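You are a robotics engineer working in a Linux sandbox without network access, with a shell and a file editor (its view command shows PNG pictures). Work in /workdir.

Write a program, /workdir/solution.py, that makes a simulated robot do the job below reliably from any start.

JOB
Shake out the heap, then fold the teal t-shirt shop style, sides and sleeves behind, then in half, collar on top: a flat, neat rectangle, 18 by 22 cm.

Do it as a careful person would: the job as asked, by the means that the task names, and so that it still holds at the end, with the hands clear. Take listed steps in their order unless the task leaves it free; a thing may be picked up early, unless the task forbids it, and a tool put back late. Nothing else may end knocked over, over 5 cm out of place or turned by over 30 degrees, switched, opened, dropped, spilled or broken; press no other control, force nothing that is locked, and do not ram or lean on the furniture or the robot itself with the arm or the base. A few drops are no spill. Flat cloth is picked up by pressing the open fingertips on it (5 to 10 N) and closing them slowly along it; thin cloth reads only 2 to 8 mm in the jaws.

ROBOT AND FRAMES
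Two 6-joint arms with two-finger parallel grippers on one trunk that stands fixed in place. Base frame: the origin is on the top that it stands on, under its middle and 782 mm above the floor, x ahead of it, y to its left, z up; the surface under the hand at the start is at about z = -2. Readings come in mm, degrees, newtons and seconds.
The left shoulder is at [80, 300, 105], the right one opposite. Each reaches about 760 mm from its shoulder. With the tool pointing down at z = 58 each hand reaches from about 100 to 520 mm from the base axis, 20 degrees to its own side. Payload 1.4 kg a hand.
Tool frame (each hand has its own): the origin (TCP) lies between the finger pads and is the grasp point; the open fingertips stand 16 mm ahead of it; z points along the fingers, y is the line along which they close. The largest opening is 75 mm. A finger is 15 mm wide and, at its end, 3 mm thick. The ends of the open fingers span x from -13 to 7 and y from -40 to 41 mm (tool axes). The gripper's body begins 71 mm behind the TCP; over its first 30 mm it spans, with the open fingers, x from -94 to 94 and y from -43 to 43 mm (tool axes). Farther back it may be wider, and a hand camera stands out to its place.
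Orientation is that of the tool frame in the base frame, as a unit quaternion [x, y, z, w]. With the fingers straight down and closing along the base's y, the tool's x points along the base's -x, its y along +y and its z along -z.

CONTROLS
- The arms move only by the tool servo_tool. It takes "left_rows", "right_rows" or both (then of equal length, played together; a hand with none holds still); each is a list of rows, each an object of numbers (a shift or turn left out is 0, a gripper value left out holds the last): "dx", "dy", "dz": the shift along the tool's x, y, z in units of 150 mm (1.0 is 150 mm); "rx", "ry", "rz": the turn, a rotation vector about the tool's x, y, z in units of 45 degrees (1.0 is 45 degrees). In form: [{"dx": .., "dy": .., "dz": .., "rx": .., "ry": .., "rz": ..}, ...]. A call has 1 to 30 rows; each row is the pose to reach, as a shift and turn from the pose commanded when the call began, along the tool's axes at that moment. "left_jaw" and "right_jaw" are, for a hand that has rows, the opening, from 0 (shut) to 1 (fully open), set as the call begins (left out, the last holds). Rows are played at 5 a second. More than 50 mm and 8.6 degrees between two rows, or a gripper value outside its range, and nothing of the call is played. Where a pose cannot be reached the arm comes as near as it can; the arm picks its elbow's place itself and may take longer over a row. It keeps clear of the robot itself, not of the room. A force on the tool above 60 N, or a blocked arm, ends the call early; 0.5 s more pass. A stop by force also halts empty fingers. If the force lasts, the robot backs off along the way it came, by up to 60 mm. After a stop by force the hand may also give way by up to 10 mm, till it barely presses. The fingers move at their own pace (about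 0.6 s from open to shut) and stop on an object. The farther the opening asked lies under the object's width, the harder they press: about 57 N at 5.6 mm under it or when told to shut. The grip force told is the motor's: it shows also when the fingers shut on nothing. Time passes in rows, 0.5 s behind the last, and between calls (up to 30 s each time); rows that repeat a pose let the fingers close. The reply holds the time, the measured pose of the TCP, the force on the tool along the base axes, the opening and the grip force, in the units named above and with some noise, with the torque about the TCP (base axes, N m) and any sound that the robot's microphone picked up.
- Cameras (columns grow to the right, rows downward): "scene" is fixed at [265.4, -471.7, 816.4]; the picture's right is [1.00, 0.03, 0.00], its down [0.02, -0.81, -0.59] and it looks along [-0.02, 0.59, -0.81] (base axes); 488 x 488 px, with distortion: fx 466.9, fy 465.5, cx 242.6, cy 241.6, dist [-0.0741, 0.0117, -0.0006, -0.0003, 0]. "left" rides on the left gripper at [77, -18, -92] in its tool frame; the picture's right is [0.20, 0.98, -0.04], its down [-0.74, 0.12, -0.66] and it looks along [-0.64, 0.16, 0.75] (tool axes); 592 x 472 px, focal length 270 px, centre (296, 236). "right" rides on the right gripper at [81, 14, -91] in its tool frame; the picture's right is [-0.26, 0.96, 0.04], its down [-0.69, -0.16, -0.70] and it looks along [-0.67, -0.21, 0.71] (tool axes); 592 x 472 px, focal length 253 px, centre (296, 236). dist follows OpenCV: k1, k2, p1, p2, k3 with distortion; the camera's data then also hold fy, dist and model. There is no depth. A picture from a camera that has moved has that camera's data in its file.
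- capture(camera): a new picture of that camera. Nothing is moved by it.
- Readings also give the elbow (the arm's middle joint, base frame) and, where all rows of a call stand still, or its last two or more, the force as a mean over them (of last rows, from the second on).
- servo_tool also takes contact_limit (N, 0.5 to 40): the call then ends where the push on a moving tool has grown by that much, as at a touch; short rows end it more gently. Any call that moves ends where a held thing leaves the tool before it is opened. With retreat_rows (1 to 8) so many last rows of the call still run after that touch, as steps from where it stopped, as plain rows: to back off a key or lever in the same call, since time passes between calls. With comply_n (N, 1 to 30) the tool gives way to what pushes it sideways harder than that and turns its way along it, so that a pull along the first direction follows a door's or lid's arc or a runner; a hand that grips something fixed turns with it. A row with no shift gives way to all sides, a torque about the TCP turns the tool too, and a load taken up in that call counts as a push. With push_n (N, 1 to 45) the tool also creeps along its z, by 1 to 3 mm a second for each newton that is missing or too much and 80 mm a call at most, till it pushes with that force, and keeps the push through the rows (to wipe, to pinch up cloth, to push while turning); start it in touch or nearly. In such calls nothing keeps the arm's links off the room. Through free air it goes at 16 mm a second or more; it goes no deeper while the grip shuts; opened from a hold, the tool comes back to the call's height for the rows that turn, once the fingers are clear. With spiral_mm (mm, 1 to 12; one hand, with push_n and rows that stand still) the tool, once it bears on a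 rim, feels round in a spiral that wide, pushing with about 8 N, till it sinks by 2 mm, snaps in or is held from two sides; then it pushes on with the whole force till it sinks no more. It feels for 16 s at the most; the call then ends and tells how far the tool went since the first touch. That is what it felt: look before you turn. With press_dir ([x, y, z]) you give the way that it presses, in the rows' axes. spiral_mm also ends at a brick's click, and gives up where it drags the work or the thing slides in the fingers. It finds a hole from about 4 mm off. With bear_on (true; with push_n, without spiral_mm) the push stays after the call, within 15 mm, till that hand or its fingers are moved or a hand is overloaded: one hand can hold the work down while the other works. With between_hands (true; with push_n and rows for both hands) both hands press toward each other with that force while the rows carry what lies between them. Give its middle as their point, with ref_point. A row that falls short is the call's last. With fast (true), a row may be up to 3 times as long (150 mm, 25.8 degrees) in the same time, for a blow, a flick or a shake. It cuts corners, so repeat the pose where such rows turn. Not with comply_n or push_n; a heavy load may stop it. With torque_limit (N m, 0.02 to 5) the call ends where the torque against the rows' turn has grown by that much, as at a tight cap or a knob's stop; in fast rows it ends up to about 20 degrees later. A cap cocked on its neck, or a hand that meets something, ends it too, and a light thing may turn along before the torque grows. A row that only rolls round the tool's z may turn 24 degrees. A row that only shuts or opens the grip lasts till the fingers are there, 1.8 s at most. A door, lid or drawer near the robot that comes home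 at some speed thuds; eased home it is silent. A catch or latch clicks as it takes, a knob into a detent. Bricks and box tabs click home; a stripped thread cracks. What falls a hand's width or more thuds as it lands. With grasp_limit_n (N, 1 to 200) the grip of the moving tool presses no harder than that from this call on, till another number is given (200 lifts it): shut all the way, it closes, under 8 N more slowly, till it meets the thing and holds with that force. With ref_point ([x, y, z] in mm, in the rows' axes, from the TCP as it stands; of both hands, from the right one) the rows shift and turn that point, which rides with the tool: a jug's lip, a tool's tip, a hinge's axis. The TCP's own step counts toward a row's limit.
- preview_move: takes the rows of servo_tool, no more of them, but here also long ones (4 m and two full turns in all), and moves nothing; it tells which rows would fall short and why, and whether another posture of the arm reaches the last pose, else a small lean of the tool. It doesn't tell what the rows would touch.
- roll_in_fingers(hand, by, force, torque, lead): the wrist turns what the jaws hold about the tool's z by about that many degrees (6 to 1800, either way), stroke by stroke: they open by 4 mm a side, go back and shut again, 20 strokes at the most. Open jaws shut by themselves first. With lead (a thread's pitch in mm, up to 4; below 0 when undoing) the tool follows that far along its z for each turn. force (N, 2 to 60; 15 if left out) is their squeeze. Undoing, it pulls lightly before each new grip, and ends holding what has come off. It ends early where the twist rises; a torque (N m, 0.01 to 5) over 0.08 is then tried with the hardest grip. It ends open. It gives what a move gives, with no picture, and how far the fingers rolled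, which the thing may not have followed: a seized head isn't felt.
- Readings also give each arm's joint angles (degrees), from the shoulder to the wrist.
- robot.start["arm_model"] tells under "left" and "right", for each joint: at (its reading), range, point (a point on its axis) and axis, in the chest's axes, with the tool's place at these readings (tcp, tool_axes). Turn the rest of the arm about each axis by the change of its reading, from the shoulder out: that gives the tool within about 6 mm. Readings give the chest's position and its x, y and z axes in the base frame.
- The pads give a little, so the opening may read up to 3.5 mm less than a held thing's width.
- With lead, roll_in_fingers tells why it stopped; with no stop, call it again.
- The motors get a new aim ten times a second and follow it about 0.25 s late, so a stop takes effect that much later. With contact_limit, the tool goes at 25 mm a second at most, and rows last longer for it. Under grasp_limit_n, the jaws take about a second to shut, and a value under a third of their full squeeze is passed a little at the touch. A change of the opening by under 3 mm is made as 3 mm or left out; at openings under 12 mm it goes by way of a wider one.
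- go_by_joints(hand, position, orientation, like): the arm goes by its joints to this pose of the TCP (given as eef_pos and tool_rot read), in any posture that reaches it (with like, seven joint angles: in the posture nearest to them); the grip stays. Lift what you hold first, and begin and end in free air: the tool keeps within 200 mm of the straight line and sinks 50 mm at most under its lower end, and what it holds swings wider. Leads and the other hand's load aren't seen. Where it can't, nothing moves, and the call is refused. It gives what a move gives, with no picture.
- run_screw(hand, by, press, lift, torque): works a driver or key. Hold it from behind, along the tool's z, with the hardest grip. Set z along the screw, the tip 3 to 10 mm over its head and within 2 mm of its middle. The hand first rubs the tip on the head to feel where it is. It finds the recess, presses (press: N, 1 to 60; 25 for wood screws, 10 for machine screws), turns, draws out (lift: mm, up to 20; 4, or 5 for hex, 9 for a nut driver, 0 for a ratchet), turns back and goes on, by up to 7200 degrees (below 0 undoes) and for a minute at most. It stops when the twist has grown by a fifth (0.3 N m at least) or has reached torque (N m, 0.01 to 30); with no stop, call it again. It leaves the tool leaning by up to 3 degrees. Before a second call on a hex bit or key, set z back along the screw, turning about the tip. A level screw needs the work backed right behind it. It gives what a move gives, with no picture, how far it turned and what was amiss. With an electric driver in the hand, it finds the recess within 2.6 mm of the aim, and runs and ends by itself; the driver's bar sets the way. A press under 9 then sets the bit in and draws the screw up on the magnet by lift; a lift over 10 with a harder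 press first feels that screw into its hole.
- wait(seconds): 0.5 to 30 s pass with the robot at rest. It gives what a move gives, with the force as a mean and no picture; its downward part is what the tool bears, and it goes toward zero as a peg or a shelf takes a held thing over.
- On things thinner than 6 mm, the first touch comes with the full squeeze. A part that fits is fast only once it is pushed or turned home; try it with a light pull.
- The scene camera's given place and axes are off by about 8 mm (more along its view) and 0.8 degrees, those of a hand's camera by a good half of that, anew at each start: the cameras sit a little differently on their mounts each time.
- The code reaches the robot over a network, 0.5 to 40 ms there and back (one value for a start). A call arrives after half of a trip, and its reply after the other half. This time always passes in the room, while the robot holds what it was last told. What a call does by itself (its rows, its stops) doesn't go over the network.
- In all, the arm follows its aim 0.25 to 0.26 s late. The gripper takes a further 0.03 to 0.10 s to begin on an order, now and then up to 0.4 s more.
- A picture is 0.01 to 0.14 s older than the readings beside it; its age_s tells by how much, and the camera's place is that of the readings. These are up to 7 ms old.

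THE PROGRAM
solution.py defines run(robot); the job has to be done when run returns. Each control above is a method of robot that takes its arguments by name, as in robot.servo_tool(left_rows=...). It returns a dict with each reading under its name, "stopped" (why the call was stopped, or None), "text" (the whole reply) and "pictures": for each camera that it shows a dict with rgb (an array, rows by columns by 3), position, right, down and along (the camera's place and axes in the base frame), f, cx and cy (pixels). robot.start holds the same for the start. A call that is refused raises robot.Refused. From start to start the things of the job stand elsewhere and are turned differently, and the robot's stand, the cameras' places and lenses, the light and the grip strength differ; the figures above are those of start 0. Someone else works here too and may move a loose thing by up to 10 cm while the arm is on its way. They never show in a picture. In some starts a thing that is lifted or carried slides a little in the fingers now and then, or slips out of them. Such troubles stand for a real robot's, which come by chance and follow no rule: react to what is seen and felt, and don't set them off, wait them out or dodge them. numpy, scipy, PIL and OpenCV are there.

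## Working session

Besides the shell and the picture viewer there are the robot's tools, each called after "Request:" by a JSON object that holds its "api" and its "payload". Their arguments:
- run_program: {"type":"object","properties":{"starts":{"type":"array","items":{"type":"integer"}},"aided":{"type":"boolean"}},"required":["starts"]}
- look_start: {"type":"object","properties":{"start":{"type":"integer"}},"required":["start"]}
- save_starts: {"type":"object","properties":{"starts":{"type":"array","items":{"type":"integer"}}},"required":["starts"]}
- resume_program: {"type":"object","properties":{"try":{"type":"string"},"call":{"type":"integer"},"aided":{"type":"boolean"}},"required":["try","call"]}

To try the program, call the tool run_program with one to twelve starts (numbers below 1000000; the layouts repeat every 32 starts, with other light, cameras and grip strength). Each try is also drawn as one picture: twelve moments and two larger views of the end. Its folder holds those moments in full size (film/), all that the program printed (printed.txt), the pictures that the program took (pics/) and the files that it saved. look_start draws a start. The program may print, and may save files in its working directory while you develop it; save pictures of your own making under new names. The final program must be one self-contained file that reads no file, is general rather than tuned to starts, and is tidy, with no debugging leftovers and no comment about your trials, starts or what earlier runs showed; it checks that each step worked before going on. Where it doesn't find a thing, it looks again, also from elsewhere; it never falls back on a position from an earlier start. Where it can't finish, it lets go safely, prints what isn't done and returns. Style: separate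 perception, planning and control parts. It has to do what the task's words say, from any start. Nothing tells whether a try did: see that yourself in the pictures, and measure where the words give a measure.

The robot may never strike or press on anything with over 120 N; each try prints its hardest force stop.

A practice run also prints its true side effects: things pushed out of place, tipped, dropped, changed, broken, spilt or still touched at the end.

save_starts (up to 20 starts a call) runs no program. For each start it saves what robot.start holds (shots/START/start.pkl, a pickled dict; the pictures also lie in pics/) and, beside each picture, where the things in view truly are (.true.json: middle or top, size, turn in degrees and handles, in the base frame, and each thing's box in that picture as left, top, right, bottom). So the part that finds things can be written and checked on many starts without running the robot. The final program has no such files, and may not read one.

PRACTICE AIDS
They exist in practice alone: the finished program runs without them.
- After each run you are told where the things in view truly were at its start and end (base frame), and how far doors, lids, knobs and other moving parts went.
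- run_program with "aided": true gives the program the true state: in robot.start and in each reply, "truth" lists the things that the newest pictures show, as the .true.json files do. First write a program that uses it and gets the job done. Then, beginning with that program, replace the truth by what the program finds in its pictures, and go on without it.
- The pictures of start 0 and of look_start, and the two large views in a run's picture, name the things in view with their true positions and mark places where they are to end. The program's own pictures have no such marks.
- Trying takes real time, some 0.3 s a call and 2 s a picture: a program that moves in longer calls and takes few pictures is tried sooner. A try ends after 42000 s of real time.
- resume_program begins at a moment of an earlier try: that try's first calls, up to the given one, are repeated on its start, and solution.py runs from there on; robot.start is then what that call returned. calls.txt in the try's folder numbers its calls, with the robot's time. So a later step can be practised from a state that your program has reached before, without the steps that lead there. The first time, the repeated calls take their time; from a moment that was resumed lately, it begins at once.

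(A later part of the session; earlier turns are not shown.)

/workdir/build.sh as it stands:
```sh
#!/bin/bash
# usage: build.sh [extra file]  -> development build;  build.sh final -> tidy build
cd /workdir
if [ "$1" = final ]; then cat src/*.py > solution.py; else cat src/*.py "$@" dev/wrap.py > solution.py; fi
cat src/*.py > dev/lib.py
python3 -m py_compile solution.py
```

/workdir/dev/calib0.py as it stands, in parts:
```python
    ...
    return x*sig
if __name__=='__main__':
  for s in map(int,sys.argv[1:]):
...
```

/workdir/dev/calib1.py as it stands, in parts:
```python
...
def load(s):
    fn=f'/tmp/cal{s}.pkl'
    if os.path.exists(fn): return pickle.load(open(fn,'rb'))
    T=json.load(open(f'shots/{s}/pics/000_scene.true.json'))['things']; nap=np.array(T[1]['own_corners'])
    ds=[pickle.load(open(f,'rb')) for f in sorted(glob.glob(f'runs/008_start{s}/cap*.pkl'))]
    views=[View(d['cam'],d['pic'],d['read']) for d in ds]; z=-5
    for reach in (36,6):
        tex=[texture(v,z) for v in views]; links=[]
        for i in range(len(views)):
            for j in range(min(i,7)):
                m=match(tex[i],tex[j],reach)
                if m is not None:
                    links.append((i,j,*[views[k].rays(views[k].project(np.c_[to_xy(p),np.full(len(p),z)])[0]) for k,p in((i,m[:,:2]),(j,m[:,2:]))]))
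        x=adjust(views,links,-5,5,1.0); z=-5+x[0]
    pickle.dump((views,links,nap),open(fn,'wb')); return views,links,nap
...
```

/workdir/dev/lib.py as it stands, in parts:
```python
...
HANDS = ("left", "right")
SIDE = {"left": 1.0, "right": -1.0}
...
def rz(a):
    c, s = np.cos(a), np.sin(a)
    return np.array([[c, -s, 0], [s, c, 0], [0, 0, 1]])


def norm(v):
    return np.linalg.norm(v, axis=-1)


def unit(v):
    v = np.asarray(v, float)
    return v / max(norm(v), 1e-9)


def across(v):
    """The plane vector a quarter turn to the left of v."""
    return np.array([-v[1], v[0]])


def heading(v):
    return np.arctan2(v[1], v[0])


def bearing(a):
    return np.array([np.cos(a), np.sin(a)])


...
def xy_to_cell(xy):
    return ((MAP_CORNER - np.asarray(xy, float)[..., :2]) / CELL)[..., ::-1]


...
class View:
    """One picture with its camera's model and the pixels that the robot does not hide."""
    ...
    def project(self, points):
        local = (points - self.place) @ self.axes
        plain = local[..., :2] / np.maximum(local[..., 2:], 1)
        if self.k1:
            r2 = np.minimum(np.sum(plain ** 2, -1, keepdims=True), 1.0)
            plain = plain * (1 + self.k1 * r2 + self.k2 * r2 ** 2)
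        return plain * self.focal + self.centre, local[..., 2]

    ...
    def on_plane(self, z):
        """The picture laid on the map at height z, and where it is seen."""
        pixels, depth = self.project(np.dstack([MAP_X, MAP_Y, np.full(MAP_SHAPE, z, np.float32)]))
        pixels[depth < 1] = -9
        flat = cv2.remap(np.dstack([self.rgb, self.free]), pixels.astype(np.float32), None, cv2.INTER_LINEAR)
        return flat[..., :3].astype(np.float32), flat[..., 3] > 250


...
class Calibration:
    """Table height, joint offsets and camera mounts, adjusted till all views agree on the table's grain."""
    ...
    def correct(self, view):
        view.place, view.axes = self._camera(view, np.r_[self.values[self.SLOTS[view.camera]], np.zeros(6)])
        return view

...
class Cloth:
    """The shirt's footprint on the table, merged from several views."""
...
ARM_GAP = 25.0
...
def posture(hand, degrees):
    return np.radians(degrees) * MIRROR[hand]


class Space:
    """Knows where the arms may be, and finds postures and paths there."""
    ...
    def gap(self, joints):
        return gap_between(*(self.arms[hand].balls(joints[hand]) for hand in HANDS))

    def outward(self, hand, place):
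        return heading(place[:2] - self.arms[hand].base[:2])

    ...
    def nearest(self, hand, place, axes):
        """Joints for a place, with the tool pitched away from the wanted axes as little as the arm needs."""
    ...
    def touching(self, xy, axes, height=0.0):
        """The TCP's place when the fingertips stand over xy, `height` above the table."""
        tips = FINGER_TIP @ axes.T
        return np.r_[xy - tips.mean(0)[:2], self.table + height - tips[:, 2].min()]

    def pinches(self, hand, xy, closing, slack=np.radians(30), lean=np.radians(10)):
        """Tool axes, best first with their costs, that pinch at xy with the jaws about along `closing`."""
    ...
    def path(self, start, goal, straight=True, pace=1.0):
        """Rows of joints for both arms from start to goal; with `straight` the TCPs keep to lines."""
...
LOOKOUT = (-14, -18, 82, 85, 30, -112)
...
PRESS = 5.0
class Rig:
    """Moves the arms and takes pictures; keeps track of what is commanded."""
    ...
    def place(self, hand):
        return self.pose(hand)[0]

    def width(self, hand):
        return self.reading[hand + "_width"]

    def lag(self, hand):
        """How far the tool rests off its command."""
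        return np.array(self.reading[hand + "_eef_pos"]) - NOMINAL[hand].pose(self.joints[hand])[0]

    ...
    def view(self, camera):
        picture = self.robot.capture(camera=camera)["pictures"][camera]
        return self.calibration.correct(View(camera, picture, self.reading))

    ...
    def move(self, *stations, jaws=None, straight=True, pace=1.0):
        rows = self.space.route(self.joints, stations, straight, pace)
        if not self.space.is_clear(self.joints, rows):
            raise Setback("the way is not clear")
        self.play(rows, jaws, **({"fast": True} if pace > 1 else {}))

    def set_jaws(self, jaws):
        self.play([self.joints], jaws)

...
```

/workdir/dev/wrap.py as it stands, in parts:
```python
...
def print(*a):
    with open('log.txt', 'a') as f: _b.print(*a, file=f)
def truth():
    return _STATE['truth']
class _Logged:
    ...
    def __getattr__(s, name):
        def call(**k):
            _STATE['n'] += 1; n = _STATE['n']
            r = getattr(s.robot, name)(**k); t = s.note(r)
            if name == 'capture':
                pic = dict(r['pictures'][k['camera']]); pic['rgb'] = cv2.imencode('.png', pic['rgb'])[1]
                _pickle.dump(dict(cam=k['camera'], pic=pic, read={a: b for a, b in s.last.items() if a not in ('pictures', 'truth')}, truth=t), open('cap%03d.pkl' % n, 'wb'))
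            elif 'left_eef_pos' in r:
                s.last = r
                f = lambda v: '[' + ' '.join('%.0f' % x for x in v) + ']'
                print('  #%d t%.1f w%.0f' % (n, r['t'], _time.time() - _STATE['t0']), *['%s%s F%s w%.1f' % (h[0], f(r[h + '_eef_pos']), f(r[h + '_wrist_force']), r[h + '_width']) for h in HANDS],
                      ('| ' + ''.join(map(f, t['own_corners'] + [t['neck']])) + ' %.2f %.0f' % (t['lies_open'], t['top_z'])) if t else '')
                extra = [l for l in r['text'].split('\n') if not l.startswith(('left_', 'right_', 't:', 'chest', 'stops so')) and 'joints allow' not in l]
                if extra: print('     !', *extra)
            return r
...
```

Request:
{"api": "run_program", "payload": {"starts": [0,4,5,19,30,8], "aided": true}}

```text
start 0: the program ran to its end; ended at 75 s after 59 calls; force stops 0; side effects: none; picture: runs/009_start0/film.png
truly, at the start (base frame, mm): teal t-shirt middle [277.0, 259.0, 21.0], its own corners (two of the hem, then the upper outer ends) [[252.0, 240.0, -1.0], [235.0, 181.0, -1.0], [240.0, 177.0, 15.0], [284.0, 305.0, -1.0]], the middle of its top edge [174.0, 226.0, 2.0], 23% lying open; green napkin middle [525.0, -191.0, -2.0], its own corners [[655.0, -331.0, -2.0], [666.0, -71.0, -2.0], [404.0, -56.0, -2.0], [392.0, -316.0, -2.0]], 100% lying open; bean bowl middle [726.0, 133.0, 23.0], turned 103.0 degrees; wind-up lantern middle [793.0, -297.0, 73.0], turned 144.0 degrees; lemon half middle [746.0, -131.0, 14.0], turned 91.0 degrees
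truly, at the end (base frame, mm): teal t-shirt middle [302.0, 34.0, 6.0], its own corners (two of the hem, then the upper outer ends) [[329.0, 88.0, 5.0], [253.0, 279.0, 0.0], [513.0, 127.0, 5.0], [195.0, -191.0, 7.0]], the middle of its top edge [403.0, -95.0, 1.0], 68% lying open; green napkin middle [525.0, -191.0, -2.0], its own corners [[655.0, -331.0, -2.0], [666.0, -71.0, -1.0], [404.0, -56.0, -2.0], [392.0, -316.0, -1.0]], 100% lying open
truly, parts that move: coffee mill crank turns from 0 (shut) to 360 (open) degrees: 0 at the start, 0 to 0 on the way, 0 at the end; lantern crank turns from 0 (shut) to 360 (open) degrees: 0 at the start, 0 to 0 on the way, 0 at the end

start 4: the program ran to its end; ended at 73 s after 55 calls; force stops 0; side effects: none; picture: runs/009_start4/film.png
truly, at the start (base frame, mm): teal t-shirt middle [359.0, 353.0, 28.0], its own corners (two of the hem, then the upper outer ends) [[377.0, 428.0, -1.0], [373.0, 396.0, 11.0], [285.0, 428.0, -1.0], [441.0, 324.0, -1.0]], the middle of its top edge [259.0, 316.0, 2.0], 19% lying open; green napkin middle [644.0, -104.0, -2.0], its own corners [[793.0, -224.0, -2.0], [767.0, 35.0, -1.0], [505.0, 13.0, -2.0], [531.0, -246.0, -1.0]], 100% lying open; bean bowl middle [722.0, 194.0, 23.0], turned 152.0 degrees
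truly, at the end (base frame, mm): teal t-shirt middle [264.0, 116.0, 7.0], its own corners (two of the hem, then the upper outer ends) [[183.0, -141.0, 6.0], [413.0, -15.0, 5.0], [340.0, 307.0, 6.0], [339.0, 83.0, -1.0]], the middle of its top edge [235.0, 288.0, 0.0], 54% lying open

start 5: the program ran to its end; ended at 69 s after 58 calls; force stops 0; side effects: none; picture: runs/009_start5/film.png
truly, at the start (base frame, mm): teal t-shirt middle [330.0, 296.0, 19.0], its own corners (two of the hem, then the upper outer ends) [[413.0, 350.0, 2.0], [374.0, 346.0, 4.0], [365.0, 429.0, -1.0], [327.0, 186.0, -3.0]], the middle of its top edge [261.0, 368.0, 6.0], 24% lying open; green napkin middle [538.0, -225.0, -3.0], its own corners [[656.0, -376.0, -3.0], [689.0, -118.0, -3.0], [429.0, -81.0, -3.0], [395.0, -339.0, -3.0]], 100% lying open; lemon half middle [762.0, -173.0, 12.0], turned 107.0 degrees; bean bowl middle [715.0, 52.0, 22.0], turned 136.0 degrees; wind-up lantern middle [788.0, -437.0, 71.0], turned 165.0 degrees; lantern switch middle [806.0, -369.0, 28.0], turned to 0.0 degrees (shut 0.0, open 60.0)
truly, at the end (base frame, mm): teal t-shirt middle [304.0, 48.0, 5.0], its own corners (two of the hem, then the upper outer ends) [[501.0, 199.0, -2.0], [506.0, -91.0, 7.0], [211.0, -197.0, -1.0], [218.0, 271.0, -3.0]], the middle of its top edge [250.0, 27.0, -2.0], 71% lying open
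truly, parts that move: lantern switch turns from 0 (shut) to 60 (open) degrees: 0 at the start, 0 to 0 on the way, 0 at the end; coffee mill crank turns from 0 (shut) to 360 (open) degrees: 0 at the start, 0 to 0 on the way, 0 at the end

start 19: the program ran to its end; ended at 77 s after 58 calls; force stops 0; side effects: none; picture: runs/009_start19/film.png
truly, at the start (base frame, mm): teal t-shirt middle [424.0, 221.0, 21.0], its own corners (two of the hem, then the upper outer ends) [[445.0, 171.0, -5.0], [406.0, 292.0, -5.0], [389.0, 333.0, 3.0], [490.0, 135.0, -5.0]], the middle of its top edge [507.0, 284.0, -5.0], 24% lying open; green napkin middle [665.0, -201.0, -6.0], its own corners [[798.0, -338.0, -6.0], [802.0, -78.0, -6.0], [539.0, -70.0, -6.0], [535.0, -330.0, -6.0]], 100% lying open
truly, at the end (base frame, mm): teal t-shirt middle [264.0, 30.0, 2.0], its own corners (two of the hem, then the upper outer ends) [[386.0, -73.0, -5.0], [227.0, -213.0, -5.0], [432.0, 12.0, -4.0], [259.0, 189.0, 8.0]], the middle of its top edge [264.0, 206.0, 13.0], 50% lying open

start 30: the program ran to its end; ended at 77 s after 58 calls; force stops 0; side effects: none; picture: runs/009_start30/film.png
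truly, at the start (base frame, mm): teal t-shirt middle [342.0, 221.0, 18.0], its own corners (two of the hem, then the upper outer ends) [[326.0, 245.0, -8.0], [267.0, 255.0, -8.0], [276.0, 251.0, 13.0], [415.0, 268.0, 3.0]], the middle of its top edge [324.0, 324.0, -8.0], 23% lying open; green napkin middle [515.0, -274.0, -9.0], its own corners [[639.0, -420.0, -9.0], [661.0, -160.0, -8.0], [399.0, -135.0, -9.0], [377.0, -394.0, -8.0]], 100% lying open; lemon half middle [735.0, -207.0, 7.0], turned 130.0 degrees; bean bowl middle [689.0, 86.0, 16.0], turned 50.0 degrees; wind-up lantern middle [768.0, -371.0, 66.0], turned 162.0 degrees; lantern switch middle [789.0, -305.0, 23.0], turned to 0.0 degrees (shut 0.0, open 60.0)
truly, at the end (base frame, mm): teal t-shirt middle [273.0, 51.0, 3.0], its own corners (two of the hem, then the upper outer ends) [[345.0, -120.0, 15.0], [248.0, -173.0, -7.0], [367.0, 62.0, -7.0], [386.0, 191.0, -3.0]], the middle of its top edge [227.0, 261.0, -5.0], 51% lying open
truly, parts that move: lantern switch turns from 0 (shut) to 60 (open) degrees: 0 at the start, 0 to 0 on the way, 0 at the end; lantern crank turns from 0 (shut) to 360 (open) degrees: 0 at the start, 0 to 0 on the way, 0 at the end

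start 8: the program ran to its end; ended at 28 s after 26 calls; force stops 0; side effects: none; picture: runs/009_start8/film.png
truly, at the start (base frame, mm): teal t-shirt middle [385.0, 277.0, 22.0], its own corners (two of the hem, then the upper outer ends) [[495.0, 326.0, 0.0], [437.0, 364.0, 10.0], [433.0, 339.0, -1.0], [363.0, 170.0, -1.0]], the middle of its top edge [311.0, 351.0, 7.0], 23% lying open; green napkin middle [593.0, -224.0, -1.0], its own corners [[719.0, -368.0, -1.0], [737.0, -108.0, -1.0], [475.0, -86.0, -1.0], [457.0, -346.0, -1.0]], 100% lying open; lantern switch middle [796.0, -279.0, 30.0], turned to 0.0 degrees (shut 0.0, open 60.0); wind-up lantern middle [809.0, -348.0, 73.0], turned -170.0 degrees; bean bowl middle [736.0, 49.0, 24.0], turned 72.0 degrees
truly, at the end (base frame, mm): teal t-shirt middle [385.0, 277.0, 21.0], its own corners (two of the hem, then the upper outer ends) [[495.0, 326.0, 0.0], [437.0, 364.0, 9.0], [433.0, 339.0, -1.0], [363.0, 170.0, -1.0]], the middle of its top edge [311.0, 351.0, 7.0], 23% lying open; far right chair middle [129.0, 316.0, -255.0], turned -3.0 degrees; green napkin middle [593.0, -224.0, -1.0], its own corners [[719.0, -368.0, -1.0], [737.0, -108.0, -1.0], [475.0, -86.0, -1.0], [457.0, -346.0, -1.0]], 100% lying open
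truly, parts that move: lantern switch turns from 0 (shut) to 60 (open) degrees: 0 at the start, 0 to 0 on the way, 0 at the end; lantern crank turns from 0 (shut) to 360 (open) degrees: 0 at the start, 0 to 0 on the way, 0 at the end
", line 730, in run
    try: _run(_Logged(robot))
         ~~~~^^^^^^^^^^^^^^^^
  File "solution.py", line 669, in run
    up = pinch(rig, hand, tip + 14 * inw, across(inw), 60, 50)
  File "solution.py", line 642, in pinch
    axes = opts[0][1]
           ~~~~^^^
IndexError: list index out of range
```

View /workdir/runs/009_start5/film.png

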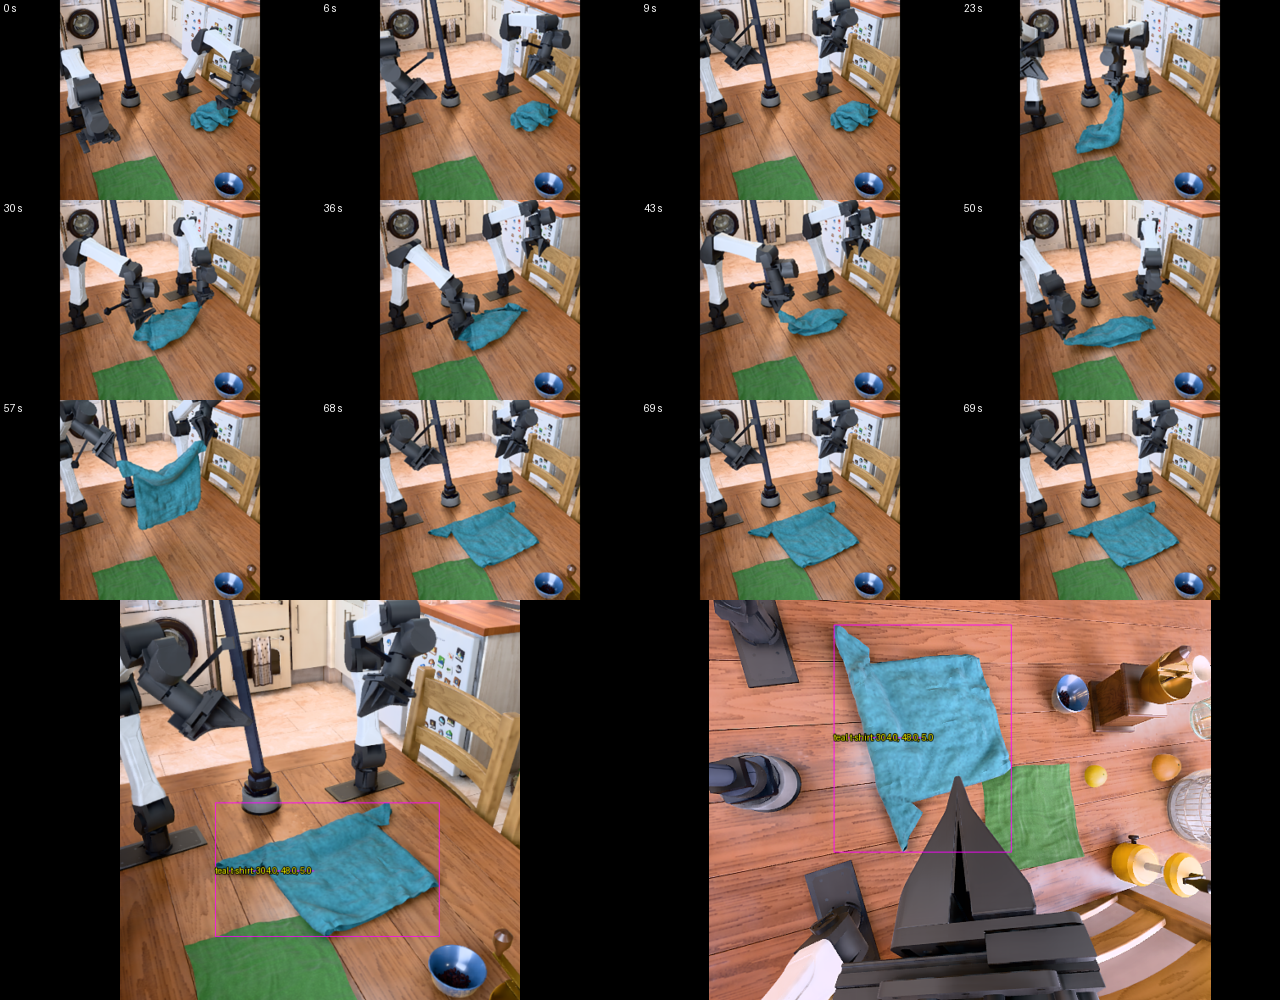

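```bash
cd /workdir && cut -c1-210 runs/009_start5/log.txt | tail -52
```

```text
  #1 t1.2 w1 l[221 234 191] F[1 0 0] w75.1 r[398 -299 132] F[1 1 -0] w75.1 | [413 350 2][374 346 4][365 429 -1][327 186 -3][261 368 6] 0.24 69
  #2 t2.5 w2 l[221 234 191] F[0 -1 1] w75.1 r[224 -233 191] F[1 -0 2] w75.1 | [413 350 2][374 346 4][365 429 -1][327 186 -3][261 368 6] 0.24 69
  #3 t3.6 w2 l[221 234 191] F[0 -0 0] w0.0 r[222 -233 192] F[0 0 -0] w0.0 | [413 350 2][374 346 4][365 429 -1][327 186 -3][261 368 6] 0.24 69
  #6 t6.3 w6 l[368 207 280] F[-2 -1 -2] w0.0 r[366 -206 278] F[-0 -1 -1] w0.0 | [413 350 2][374 346 4][365 429 -1][327 186 -3][261 368 6] 0.24 69
  #9 t7.5 w8 l[419 138 327] F[-2 0 -3] w0.0 r[420 -138 328] F[-2 -0 -3] w0.0 | [413 350 2][374 346 4][365 429 -1][327 186 -3][261 368 6] 0.24 69
  #12 t8.9 w9 l[272 125 356] F[0 -0 2] w0.0 r[274 -125 356] F[0 -1 2] w0.0 | [413 350 2][374 346 4][365 429 -1][327 186 -3][261 368 6] 0.24 69
calibrated True table -3.9 [ 0.   0.2  0.1  3.3  0.4 -1.2] [-0.2 -0.1 -0.  -4.1 -3.1 -0.3]
  #16 t13.4 w16 l[358 176 128] F[-0 0 1] w40.1 r[273 -125 356] F[1 -1 2] w0.0 | [413 350 2][374 346 4][365 429 -1][327 186 -3][261 368 6] 0.24 69
  #17 t14.7 w22 l[358 177 17] F[1 1 18] w39.8 r[273 -125 356] F[1 -0 1] w0.0 | [413 350 2][374 346 5][365 429 -2][327 186 -3][261 368 6] 0.24 70
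pinch left [361.5 177.7] cost 0.13 lag [-1.6  0.7  5.2]
  #19 t15.6 w30 l[352 176 16] F[-3 0 17] w3.7 r[273 -125 356] F[1 -0 1] w0.0 | [413 350 1][376 343 4][365 429 -2][337 193 -3][261 368 7] 0.23 70
width 3.7
  #20 t16.5 w38 l[352 176 16] F[-3 -0 16] w3.7 r[304 -278 340] F[1 -0 2] w0.0 | [413 350 1][376 343 4][365 429 -2][337 193 -3][261 368 7] 0.23 70
  #21 t23.1 w94 l[275 6 205] F[0 -0 2] w3.4 r[303 -279 339] F[1 0 1] w0.0 | [230 -30 11][305 -197 -2][272 -172 -2][267 19 172][257 17 1] 0.23 209
  #22 t25.0 w117 l[280 246 64] F[1 -1 0] w3.4 r[303 -279 339] F[1 -1 1] w0.0 | [199 20 12][359 -79 -1][285 -114 1][265 238 37][182 87 4] 0.40 67
  #23 t25.9 w126 l[280 246 64] F[0 -0 1] w3.4 r[269 -127 358] F[-1 -1 -2] w0.0 | [199 20 12][359 -79 -1][285 -114 1][265 238 36][182 87 4] 0.40 67
  #25 t27.2 w142 l[280 246 64] F[1 0 1] w3.4 r[320 -264 306] F[0 1 -1] w0.0 | [199 20 12][359 -79 -1][285 -114 1][265 238 36][182 87 4] 0.40 67
  #27 t30.1 w176 l[280 246 64] F[1 -1 1] w3.4 r[304 -121 83] F[1 0 0] w49.6 | [199 20 12][359 -79 -1][285 -114 1][265 238 36][182 87 4] 0.40 67
  #28 t31.5 w191 l[280 246 64] F[1 -0 0] w3.4 r[304 -121 12] F[-0 2 15] w49.6 | [199 20 12][359 -79 -1][287 -112 -3][265 238 36][182 87 4] 0.40 67
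pinch right [ 295.3 -104.8] cost 0.20 lag [-0.1 -0.3  4.1]
  #30 t32.4 w201 l[280 246 64] F[1 0 0] w3.4 r[305 -120 11] F[-0 1 15] w2.7 | [199 20 12][359 -79 -1][297 -110 -1][265 238 36][182 87 4] 0.39 67
width 2.7
  #31 t33.5 w209 l[280 247 63] F[-1 -0 -0] w52.7 r[305 -120 11] F[-1 1 16] w2.7 | [199 20 12][359 -79 -2][297 -110 -1][257 254 25][182 87 3] 0.42 40
  #32 t36.0 w224 l[300 280 334] F[-1 -1 -1] w52.7 r[305 -120 11] F[1 1 15] w2.7 | [199 20 12][359 -79 -2][297 -110 -1][258 253 24][182 87 3] 0.42 40
  #33 t36.8 w228 l[300 280 334] F[-1 -0 -1] w52.7 r[305 -120 11] F[-0 1 15] w2.7 | [199 20 12][359 -79 -2][297 -110 -1][258 253 24][182 87 3] 0.42 40
  #34 t43.3 w267 l[300 280 334] F[0 -1 -1] w52.7 r[290 -102 144] F[3 2 1] w2.7 | [287 104 -2][317 90 -2][283 -91 132][286 236 -2][215 76 5] 0.26 150
  #35 t44.8 w282 l[300 280 334] F[0 1 -1] w52.7 r[282 -256 59] F[3 1 -0] w2.7 | [295 32 -2][318 -1 -2][282 -250 48][290 173 0][227 -37 5] 0.34 66
  #36 t46.2 w295 l[271 122 357] F[0 -0 -1] w0.0 r[282 -256 58] F[2 0 -0] w2.7 | [295 32 -2][318 -1 -2][282 -250 48][290 173 0][227 -37 5] 0.34 66
  #38 t47.4 w305 l[321 264 302] F[-1 -1 0] w0.0 r[282 -256 58] F[3 1 1] w2.7 | [295 32 -2][318 -1 -2][282 -250 48][290 173 0][227 -37 5] 0.34 66
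  #40 t50.4 w330 l[310 173 87] F[0 0 1] w50.0 r[282 -256 58] F[2 -0 0] w2.7 | [295 32 -2][318 -1 -2][282 -250 48][290 173 0][227 -37 5] 0.34 66
  #41 t51.7 w340 l[310 172 16] F[2 -1 18] w50.0 r[282 -256 58] F[1 1 0] w2.7 | [295 32 -2][318 -1 -2][282 -250 48][290 174 -3][227 -37 5] 0.34 66
pinch left [311.2 175.4] cost 0.22 lag [-0.5 -0.7  4.2]
  #43 t53.8 w360 l[302 174 14] F[-3 -0 18] w3.7 r[282 -256 58] F[2 0 0] w2.7 | [295 32 -2][318 -1 -2][282 -250 48][300 175 -3][226 -37 5] 0.33 66
width 3.7
  #44 t56.6 w381 l[295 236 390] F[1 2 2] w3.4 r[310 -182 364] F[-1 0 -3] w2.7 | [312 201 90][323 -88 67][308 -171 369][312 223 365][242 32 270] 0.24 402
  #45 t57.4 w386 l[293 247 388] F[0 -1 1] w3.4 r[308 -191 364] F[-1 0 -4] w2.7 | [291 197 90][314 -89 71][306 -180 369][310 233 363][236 33 282] 0.25 401
stretch 435.30879448655804 pull 0.3
  #46 t58.1 w391 l[293 257 389] F[-0 0 1] w3.4 r[307 -200 362] F[-0 1 1] w2.7 | [299 196 92][314 -88 75][305 -189 368][311 243 364][246 34 287] 0.23 402
stretch 455.30879448655804 pull 1.2
  #47 t58.8 w395 l[292 267 388] F[-0 -1 2] w3.4 r[308 -210 364] F[1 1 1] w2.7 | [295 190 96][310 -90 83][306 -199 370][310 253 364][272 33 288] 0.16 400
stretch 475.30879448655804 pull 1.7
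  #48 t59.5 w400 l[293 276 390] F[-1 -2 -2] w3.4 r[307 -218 364] F[0 2 -3] w2.7 | [300 189 103][310 -89 92][305 -208 370][311 262 366][280 32 299] 0.15 401
stretch 495.30879448655804 pull 3.6
  #49 t60.2 w404 l[290 284 390] F[1 -2 2] w3.4 r[304 -225 363] F[1 2 1] w2.7 | [299 186 107][307 -90 99][302 -215 370][309 268 366][279 31 309] 0.15 402
stretch 515.3087944865581 pull 8.7
  #50 t61.0 w409 l[288 290 389] F[-0 -4 0] w3.4 r[304 -231 365] F[-1 5 -2] w2.7 | [296 182 112][309 -92 107][302 -220 373][307 274 367][279 30 317] 0.14 404
stretch 535.3087944865581 pull 16.5
  #52 t64.3 w438 l[221 286 47] F[2 -1 0] w3.4 r[224 -224 39] F[1 1 1] w2.7 | [501 198 -2][507 -89 8][224 -212 34][227 270 22][250 26 -2] 0.66 58
  #53 t65.4 w445 l[221 287 47] F[1 1 0] w52.0 r[224 -227 38] F[0 -0 1] w52.0 | [501 199 -2][506 -91 7][211 -197 -1][218 271 -3][250 27 -2] 0.71 27
  #54 t68.3 w448 l[272 124 356] F[-1 0 -3] w52.0 r[273 -126 356] F[-1 -0 -2] w52.0 | [501 199 -2][506 -91 7][211 -197 -1][218 271 -3][250 27 -2] 0.71 27
  #55 t69.4 w449 l[272 124 355] F[-0 0 -2] w0.0 r[273 -126 357] F[0 0 1] w0.0 | [501 199 -2][506 -91 7][211 -197 -1][218 271 -3][250 27 -2] 0.71 27
```

```bash
cd /workdir && cat > dev/caps.py <<'E'
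import sys,pickle,glob,os,re; sys.path.insert(0,'/workdir/dev')
import numpy as np, cv2
import lib as L
np.set_printoptions(precision=1,suppress=True,linewidth=200)
def cal_of(run):
    c=L.Calibration()
    if os.path.exists(run+'/cal.npy'): c.values=np.load(run+'/cal.npy')
    return c
def load(run,n,cal=None):
    d=pickle.load(open(f'{run}/cap{n:03d}.pkl','rb'))
    if d['pic']['rgb'].ndim<3: d['pic']['rgb']=cv2.imdecode(d['pic']['rgb'],1)
    v=(cal or cal_of(run)).correct(L.View(d['cam'],d['pic'],d['read'])); v.truth=d['truth']; v.read=d['read']; v.n=n
    return v
def numbers(run): return sorted(int(f[-7:-4]) for f in glob.glob(run+'/cap*.pkl'))
def groups(run):
    g=[]
    for n in numbers(run):
        if g and g[-1][-1]==n-1: g[-1].append(n)
        else: g.append([n])
    return g
def merged(views,z):
    acc=0;w=0
    for v in views:
        rgb,seen=v.on_plane(z)
        d=np.hypot(L.MAP_X-v.place[0],L.MAP_Y-v.place[1])
        k=seen*(1e-3 if v.camera=='scene' else 1)/(100+d)**4*1e9
        acc=acc+rgb*k[...,None]; w=w+k
    return (acc/np.maximum(w,1e-12)[...,None]).astype(np.uint8)
def px(xy,s=1): return tuple(int(round(a)) for a in (L.xy_to_cell(xy)+.5)*s-.5)
def draw_truth(im,t,s=1):
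    if not t: return
    for p,c in zip(t['own_corners']+[t['neck']],[(255,0,0),(255,0,0),(255,255,0),(255,255,0),(255,0,255)]): cv2.circle(im,px(p,s),3,c,1)
def label(im,t):
    cv2.putText(im,t,(3,12),0,.45,(0,0,0),3); cv2.putText(im,t,(3,12),0,.45,(255,255,255),1); return im
def crop(im,s=1,x=(660,60),y=(400,-340)):
    a=px([x[0],y[0]],s); b=px([x[1],y[1]],s); return np.ascontiguousarray(im[a[1]:b[1],a[0]:b[0]])
def sheet(ims,cols,out='/workdir/view/m.jpg'):
    ims=list(ims); h=max(i.shape[0] for i in ims); w=max(i.shape[1] for i in ims)
    ims=[np.pad(i,((0,h-i.shape[0]),(0,w-i.shape[1]),(0,0))) for i in ims]
    while len(ims)%cols: ims.append(0*ims[0])
    cv2.imwrite(out,np.vstack([np.hstack(ims[i:i+cols]) for i in range(0,len(ims),cols)])[...,::-1],[1,92])
if __name__=='__main__':
    # caps.py cols scale run:groupindex[,groupindex] ...
    cols=int(sys.argv[1]); s=float(sys.argv[2]); ims=[]
    for a in sys.argv[3:]:
        pat,gs=a.split(':')
        for run in sorted(glob.glob('/workdir/runs/'+pat)):
            G=groups(run); cal=cal_of(run)
            for g in (range(4,len(G)) if gs=='all' else map(int,gs.split(','))):
                if g>=len(G): continue
                V=[load(run,n,cal) for n in G[g]]
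                im=cv2.resize(merged(V,cal.table+4),None,fx=s,fy=s,interpolation=cv2.INTER_CUBIC if s>1 else cv2.INTER_AREA)
                draw_truth(im,V[0].truth,s); ims.append(label(crop(im,s),run.split('start')[-1]+' #%d'%G[g][0]))
    sheet(ims,cols)
E
python3 dev/caps.py 3 1 '009*:-1'; for s in 0 4 19 30 8; do echo == $s; grep -E "^(pinch|width|stretch|cal)|!" runs/009_start$s/log.txt | cut -c1-120; done
```

```text
== 0
calibrated True table 0.6 [ 0.   0.1 -0.  -3.4 -1.1 -1.4] [-0.1 -0.   0.   2.5 -2.  -1.8]
pinch left [315.6 151.7] cost 0.13 lag [-1.1 -0.1  4.4]
width 4.9
pinch right [282.1 -93.1] cost 0.15 lag [-0.1 -0.1  2.4]
width 4.1
pinch left [217.7 138.4] cost 0.08 lag [0.3 0.8 3.5]
width 2.9
stretch 401.8436434853011 pull 0.0
stretch 421.8436434853011 pull -1.1
stretch 441.8436434853011 pull -1.1
stretch 461.8436434853011 pull 0.5
stretch 481.8436434853011 pull 2.5
stretch 501.8436434853011 pull 5.7
stretch 521.8436434853011 pull 10.6
== 4
calibrated True table -3.0 [-0.1 -0.1 -0.1 -1.9 -1.  -0. ] [-0.1 -0.   0.  -0.4 -0.2  1. ]
pinch left [252.5 317.2] cost 0.00 lag [-1.7 -1.3  5.5]
width 5.0
pinch right [ 288.3 -113.3] cost 0.05 lag [-1.3 -0.9  5.8]
width 3.2
pinch left [409.  165.7] cost 0.42 lag [ 0.6 -1.3  5.8]
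width 3.6
stretch 432.8036113877403 pull 5.3
stretch 452.8036113877403 pull 9.0
stretch 472.8036113877403 pull 12.7
== 19
calibrated True table -6.1 [-0.1 -0.1 -0.   1.8 -0.6 -1.7] [ 0.  -0.2 -0.  -2.8 -0.2 -1.9]
pinch left [489.1 122. ] cost 0.07 lag [-2.1 -0.7  5.7]
width 4.0
pinch right [ 176.  -120.2] cost 0.01 lag [-1.1 -1.5  4.7]
width 4.0
pinch left [322.  164.4] cost 0.45 lag [0.8 1.1 4.5]
width 4.6
stretch 425.62730500981684 pull -0.9
stretch 445.62730500981684 pull -1.1
stretch 465.62730500981684 pull 2.8
stretch 485.62730500981684 pull 5.0
stretch 505.62730500981684 pull 9.9
stretch 525.6273050098168 pull 15.5
== 30
calibrated True table -5.8 [ 0.1  0.2 -0.  -0.2  0.6 -2.8] [ 0.  -0.1  0.   1.6  0.1 -4.5]
pinch left [434.1 257.3] cost 0.05 lag [ 0.9 -1.2  2.5]
width 4.6
pinch right [156.4 -98.2] cost 0.01 lag [-1.3 -0.8  3.6]
width 3.8
pinch left [182.5 125.4] cost 0.00 lag [-1.2  0.8  2.8]
width 2.6
stretch 396.71477835152854 pull -2.5
stretch 416.71477835152854 pull -1.9
stretch 436.71477835152854 pull -1.2
stretch 456.71477835152854 pull 0.3
stretch 476.71477835152854 pull 3.6
stretch 496.71477835152854 pull 10.4
== 8
calibrated True table 0.5 [-0.1  0.1  0.   1.5 -1.9  1.4] [ 0.  -0.2  0.   3.6  0.2 -0.8]
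pinch left [487.1 345.3] cost 0.23 lag [ 0.3 -0.7  1.9]
width 0.0
```

View /workdir/view/m.jpg

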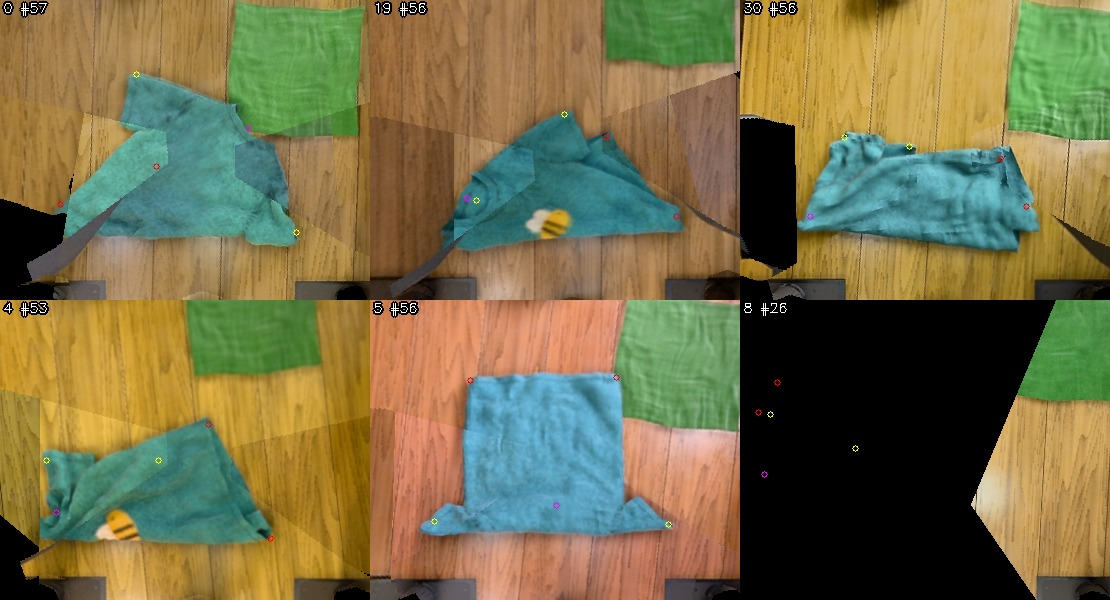

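```bash
cd /workdir && cut -c1-210 runs/009_start8/log.txt | sed -n 7,14p; ls runs/009_start5/film runs/009_start5 | head -60
```

```text
calibrated True table 0.5 [-0.1  0.1  0.   1.5 -1.9  1.4] [ 0.  -0.2  0.   3.6  0.2 -0.8]
  #16 t12.1 w14 l[487 339 131] F[-4 -1 -1] w40.1 r[272 -126 355] F[1 -0 2] w0.0 | [495 326 0][437 364 10][433 339 -1][363 170 -1][311 351 7] 0.23 64
  #17 t13.4 w19 l[486 341 16] F[2 -1 6] w40.1 r[272 -126 355] F[2 -1 3] w0.0 | [495 326 0][437 363 10][433 339 -1][363 170 -1][311 351 7] 0.23 63
pinch left [487.1 345.3] cost 0.23 lag [ 0.3 -0.7  1.9]
  #19 t14.5 w29 l[485 342 16] F[2 1 5] w0.0 r[272 -126 355] F[0 -0 1] w0.0 | [495 326 0][437 363 9][433 339 -1][363 170 -1][311 351 7] 0.23 63
width 0.0
  #20 t15.4 w37 l[485 341 16] F[1 1 6] w0.0 r[300 -281 336] F[1 -0 1] w0.0 | [495 326 0][437 363 9][433 339 -1][363 170 -1][311 351 7] 0.23 63
  #21 t22.0 w48 l[271 -117 382] F[1 -4 4] w0.0 r[300 -281 336] F[-0 -0 2] w0.0 | [495 326 0][437 364 9][433 339 -1][363 170 -1][311 351 7] 0.23 63
runs/009_start5:
cal.npy
calls.txt
cap004.pkl
cap005.pkl
cap007.pkl
cap008.pkl
cap010.pkl
cap011.pkl
cap013.pkl
cap014.pkl
cap015.pkl
cap018.pkl
cap024.pkl
cap026.pkl
cap029.pkl
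cap037.pkl
cap039.pkl
cap042.pkl
cap051.pkl
cap056.pkl
cap057.pkl
cap058.pkl
film
film.png
log.txt
pics
printed.txt
solution.py

runs/009_start5/film:
00_0s.png
01_6s.png
02_9s.png
03_23s.png
04_30s.png
05_36s.png
06_43s.png
07_50s.png
08_57s.png
09_68s.png
10_69s.png
11_69s.png
```

```bash
cd /workdir && python3 - <<'E'
import sys; sys.path.insert(0,'dev')
from caps import *
ims=[]
for s in (0,4,19,30):
    run=f'runs/009_start{s}'; G=groups(run)
    v=load(run,G[-2][0]); c=v.project(np.array([300,30,250.]))[0].astype(int)
    im=np.pad(v.rgb,((200,200),(200,200),(0,0)))[c[1]+50:c[1]+350,c[0]+30:c[0]+370]
    ims.append(label(np.ascontiguousarray(im),str(s)))
for s in (0,4,19,30):
    run=f'runs/009_start{s}'; G=groups(run)
    v=load(run,G[-3][0]); ims.append(cv2.resize(v.rgb,(340,271),interpolation=cv2.INTER_AREA))
for s in (0,4,19,30):
    run=f'runs/009_start{s}'; G=groups(run)
    v=load(run,G[-6][0]); ims.append(cv2.resize(v.rgb,(340,271),interpolation=cv2.INTER_AREA))
sheet(ims,4)
E
```

```text
(no output)
```

View /workdir/view/m.jpg

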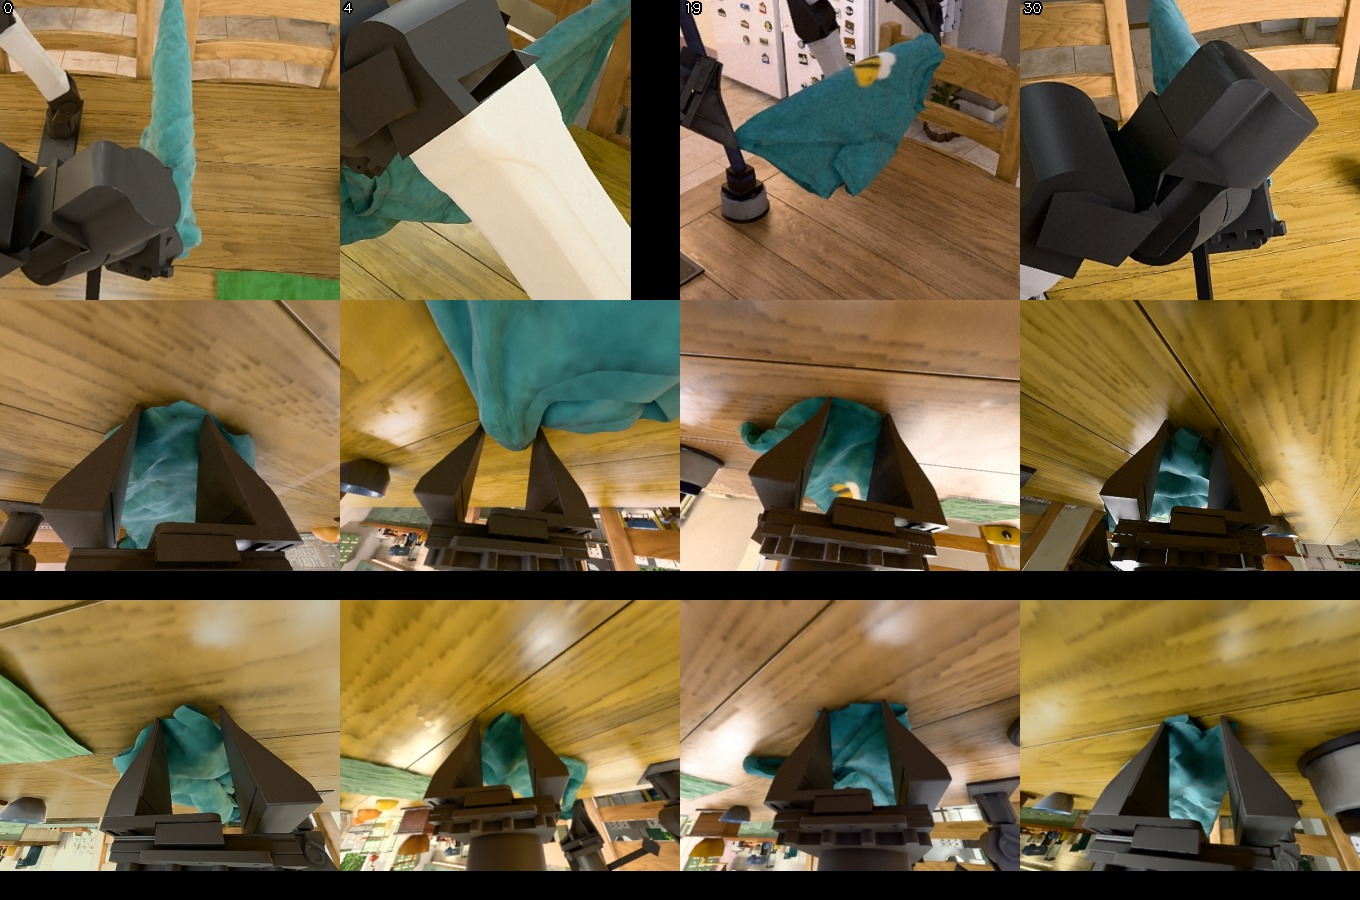

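```bash
cd /workdir && cat > dev/skills.py <<'E'
def stand(S, hand, xy, axes, h):
    return S.nearest(hand, S.touching(np.asarray(xy, float), axes, h), axes)
def plan_pair(rig, targets, slack=45):
    """targets: {hand: (xy, closing)}"""
    S = rig.space
    opts = {h: S.pinches(h, np.asarray(xy, float), c, np.radians(slack)) for h, (xy, c) in targets.items()}
    best = None
    for combo in itertools.product(*opts.values()):
        cost = sum(c for c, _ in combo)
        if best and cost >= best[0]: continue
        grips = {h: (np.asarray(targets[h][0], float), a) for h, (_, a) in zip(opts, combo)}
        if S.gap({**rig.joints, **{h: stand(S, h, *grips[h], 0) for h in grips}}) > ARM_GAP: best = cost, grips
    return best[1]
def pinch(rig, grips, opening=44, high=60, force=11):
    S = rig.space
    at = lambda hs: {h: stand(S, h, *grips[h], hs[h] if isinstance(hs, dict) else hs) for h in grips}
    rig.move(at(high), jaws={h: opening / 75 for h in grips}, straight=False, pace=2)
    depth = {h: -PRESS for h in grips}
    rig.move(at(15), at(2), at(depth))
    for _ in range(3):
        push = {h: rig.reading[h + '_wrist_force'][2] for h in grips}
        if min(push.values()) > force: break
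        depth = {h: depth[h] - np.clip((force + 3 - push[h]) / 2.5, 0, 5) for h in grips}
        rig.move(at(depth))
    print('pinch', {h: (grips[h][0], np.degrees(rig.joints[h]), rig.lag(h)) for h in grips}, depth)
    for h in grips: rig.view(h)
    rig.set_jaws({h: 0.0 for h in grips})
    rig.move(at(25))
    for h in grips: rig.view(h)
    print('width', [rig.width(h) for h in grips])
class Hold:
    def __init__(s, rig, grips):
        s.rig = rig; line = grips['left'][0] - grips['right'][0]
        s.span = norm(line); s.turn = heading(line) - np.pi / 2; s.turn = (s.turn + np.pi) % (2 * np.pi) - np.pi
        s.middle = (grips['left'][0] + grips['right'][0]) / 2
        s.axes = {h: rz(-s.turn) @ grips[h][1] for h in HANDS}
    def at(s, xy, z, turn=0.0, span=None):
        S = s.rig.space; out = {}
        for h in HANDS:
            p = np.asarray(xy, float) + SIDE[h] * (span or s.span) / 2 * across(bearing(turn))
            axes = rz(turn) @ s.axes[h]
            off = (heading(axes[:, 1]) - np.pi / 2 - S.outward(h, p) + np.pi) % (2 * np.pi) - np.pi
            for limit in (100, 80, 60, 30):
                try:
                    out[h] = stand(S, h, p, rz(np.clip(off, -np.radians(limit), np.radians(limit)) - off) @ axes, z); break
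                except Setback:
                    if limit == 30: raise
        return out
    def stretch(s, xy, z):
        rig = s.rig; base = rig.lag('right')[1] - rig.lag('left')[1]
        for w in np.arange(s.span, 580, 12):
            rig.move(s.at(xy, z, 0, w))
            pull = rig.lag('right')[1] - rig.lag('left')[1]
            print('stretch', round(w), 'pull %.1f' % pull)
            if pull > 7: break
        s.span = w - pull - 8
    def shake(s, xy, z, dx=60, dz=0, n=3):
        a, b, c = (s.at(xy + np.array([k * dx, 0]), z + k * dz, 0, s.span - 15) for k in (1, -1, 0))
        s.rig.move(*[a, a, b, b] * n, c, c, c, c, pace=3)
def look(rig):
    rig.move({h: posture(h, LOOKOUT) for h in HANDS}, straight=False, pace=2, jaws=dict.fromkeys(HANDS, 0.0))
    views = [rig.view(c) for c in HANDS]
    rig.move({h: posture(h, (0, 8, 58, 85, 15, -100)) for h in HANDS}, straight=False, pace=2)
    return Cloth(views + [rig.view(c) for c in HANDS], rig.space.table)
E
cat > dev/exp2.py <<'E'
def run(robot):
    import os
    rig = Rig(robot); st = os.getcwd().split('start')[-1].split('_')[0]
    rig.calibration.values = np.load('/workdir/runs/009_start%s/cal.npy' % st); np.save('cal.npy', rig.calibration.values); rig.space = S = Space(rig.calibration)
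    rig.joints = {h: posture(h, LOOKOUT) for h in HANDS}
    c = np.array(truth()['own_corners'])[:2, :2]; c = c[np.argsort(-c[:, 1])]
    u = unit(c[0] - c[1]); n = across(u); n *= np.sign(n @ (np.array(truth()['centre'][:2]) - c[0]))
    grips = plan_pair(rig, {h: (c[i] + 12 * n - SIDE[h] * 12 * u, u) for i, h in enumerate(HANDS)})
    pinch(rig, grips); H = Hold(rig, grips); mid = np.array([300., 30])
    rig.move(H.at(H.middle * .5 + mid * .5, 250, H.turn / 2, H.span - 10), H.at(mid, 500, 0, H.span - 10))
    H.stretch(mid, 500); rig.view('scene'); H.shake(mid, 500); rig.view('scene')
    if st == '5':
        rig.move(H.at([170, 30], 480), H.at([170, 30], 400), H.at([260, 30], 250), H.at([480, 30], 50), H.at([550, 30], 12)); end = [560, 30]
    else:
        rig.move(H.at([500, 30], 480), H.at([500, 30], 400), H.at([420, 30], 250), H.at([200, 30], 50), H.at([140, 30], 12)); end = [140, 30]
    rig.view('scene')
    rig.set_jaws(dict.fromkeys(HANDS, 0.6))
    rig.move(H.at(end, 80, 0, H.span + 20))
    look(rig)
E
./build.sh dev/skills.py dev/exp2.py; tail -5 runs/009_start5/calls.txt | cut -c1-150; tail -5 runs/009_start4/calls.txt | cut -c1-150
```

```text
54 68.3 s servo_tool
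55 69.4 s servo_tool
56 69.5 s capture
57 69.5 s capture
58 69.5 s capture
51 71.5 s servo_tool
52 72.7 s servo_tool
53 72.7 s capture
54 72.8 s capture
55 72.8 s capture
```

Request:
{"api": "resume_program", "payload": {"try": "009_start5", "call": 55, "aided": true}}

```text
start 5: the program ran to its end; ended at 96 s after 27 calls; force stops 0; side effects: table napkin was pushed out of place; picture: runs/010_start5/film.png
truly, at the start (base frame, mm): teal t-shirt middle [330.0, 296.0, 19.0], its own corners (two of the hem, then the upper outer ends) [[413.0, 350.0, 2.0], [374.0, 346.0, 4.0], [365.0, 429.0, -1.0], [327.0, 186.0, -3.0]], the middle of its top edge [261.0, 368.0, 6.0], 24% lying open; green napkin middle [538.0, -225.0, -3.0], its own corners [[656.0, -376.0, -3.0], [689.0, -118.0, -3.0], [429.0, -81.0, -3.0], [395.0, -339.0, -3.0]], 100% lying open; lemon half middle [762.0, -173.0, 12.0], turned 107.0 degrees; bean bowl middle [715.0, 52.0, 22.0], turned 136.0 degrees; wind-up lantern middle [788.0, -437.0, 71.0], turned 165.0 degrees; lantern switch middle [806.0, -369.0, 28.0], turned to 0.0 degrees (shut 0.0, open 60.0)
truly, at the end (base frame, mm): teal t-shirt middle [340.0, 31.0, 2.0], its own corners (two of the hem, then the upper outer ends) [[562.0, 182.0, -2.0], [558.0, -105.0, 12.0], [278.0, -138.0, -3.0], [256.0, 231.0, -3.0]], the middle of its top edge [143.0, 22.0, 1.0], 91% lying open; green napkin middle [433.0, -111.0, 1.0], its own corners [[340.0, -93.0, -1.0], [412.0, -70.0, 1.0], [489.0, -125.0, 5.0], [329.0, -69.0, -3.0]], 26% lying open; lantern crank middle [753.0, -428.0, 182.0], turned to 0.0 degrees (shut 0.0, open 360.0); bean bowl middle [715.0, 52.0, 22.0], turned 136.0 degrees
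truly, parts that move: lantern switch turns from 0 (shut) to 60 (open) degrees: 0 at the start, 0 to 0 on the way, 0 at the end; coffee mill crank turns from 0 (shut) to 360 (open) degrees: 0 at the start, 0 to 0 on the way, 0 at the end; coffee mill drawer slides from 0 (shut) to 75 (open) mm: 0 at the start, 0 to 0 on the way, 0 at the end; lantern crank turns from 0 (shut) to 360 (open) degrees: 0 at the start, 0 to 0 on the way, 0 at the end
```

Request:
{"api": "resume_program", "payload": {"try": "009_start4", "call": 52, "aided": true}}

```text
start 4: the program ran to its end; ended at 104 s after 28 calls; force stops 0; side effects: none; picture: runs/011_start4/film.png
truly, at the start (base frame, mm): teal t-shirt middle [359.0, 353.0, 28.0], its own corners (two of the hem, then the upper outer ends) [[377.0, 428.0, -1.0], [373.0, 396.0, 11.0], [285.0, 428.0, -1.0], [441.0, 324.0, -1.0]], the middle of its top edge [259.0, 316.0, 2.0], 19% lying open; green napkin middle [644.0, -104.0, -2.0], its own corners [[793.0, -224.0, -2.0], [767.0, 35.0, -1.0], [505.0, 13.0, -2.0], [531.0, -246.0, -1.0]], 100% lying open; bean bowl middle [722.0, 194.0, 23.0], turned 152.0 degrees
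truly, at the end (base frame, mm): teal t-shirt middle [303.0, 47.0, 4.0], its own corners (two of the hem, then the upper outer ends) [[149.0, -98.0, 24.0], [153.0, 158.0, 24.0], [417.0, 266.0, 4.0], [417.0, -167.0, 12.0]], the middle of its top edge [478.0, 70.0, 2.0], 81% lying open; green napkin middle [644.0, -104.0, -2.0], its own corners [[793.0, -224.0, -2.0], [767.0, 35.0, -1.0], [505.0, 13.0, -2.0], [531.0, -246.0, -1.0]], 100% lying open; bean bowl middle [722.0, 194.0, 23.0], turned 152.0 degrees
```

```bash
cd /workdir; ls runs | tail -3
```

```text
009_start8
010_start5
011_start4
```

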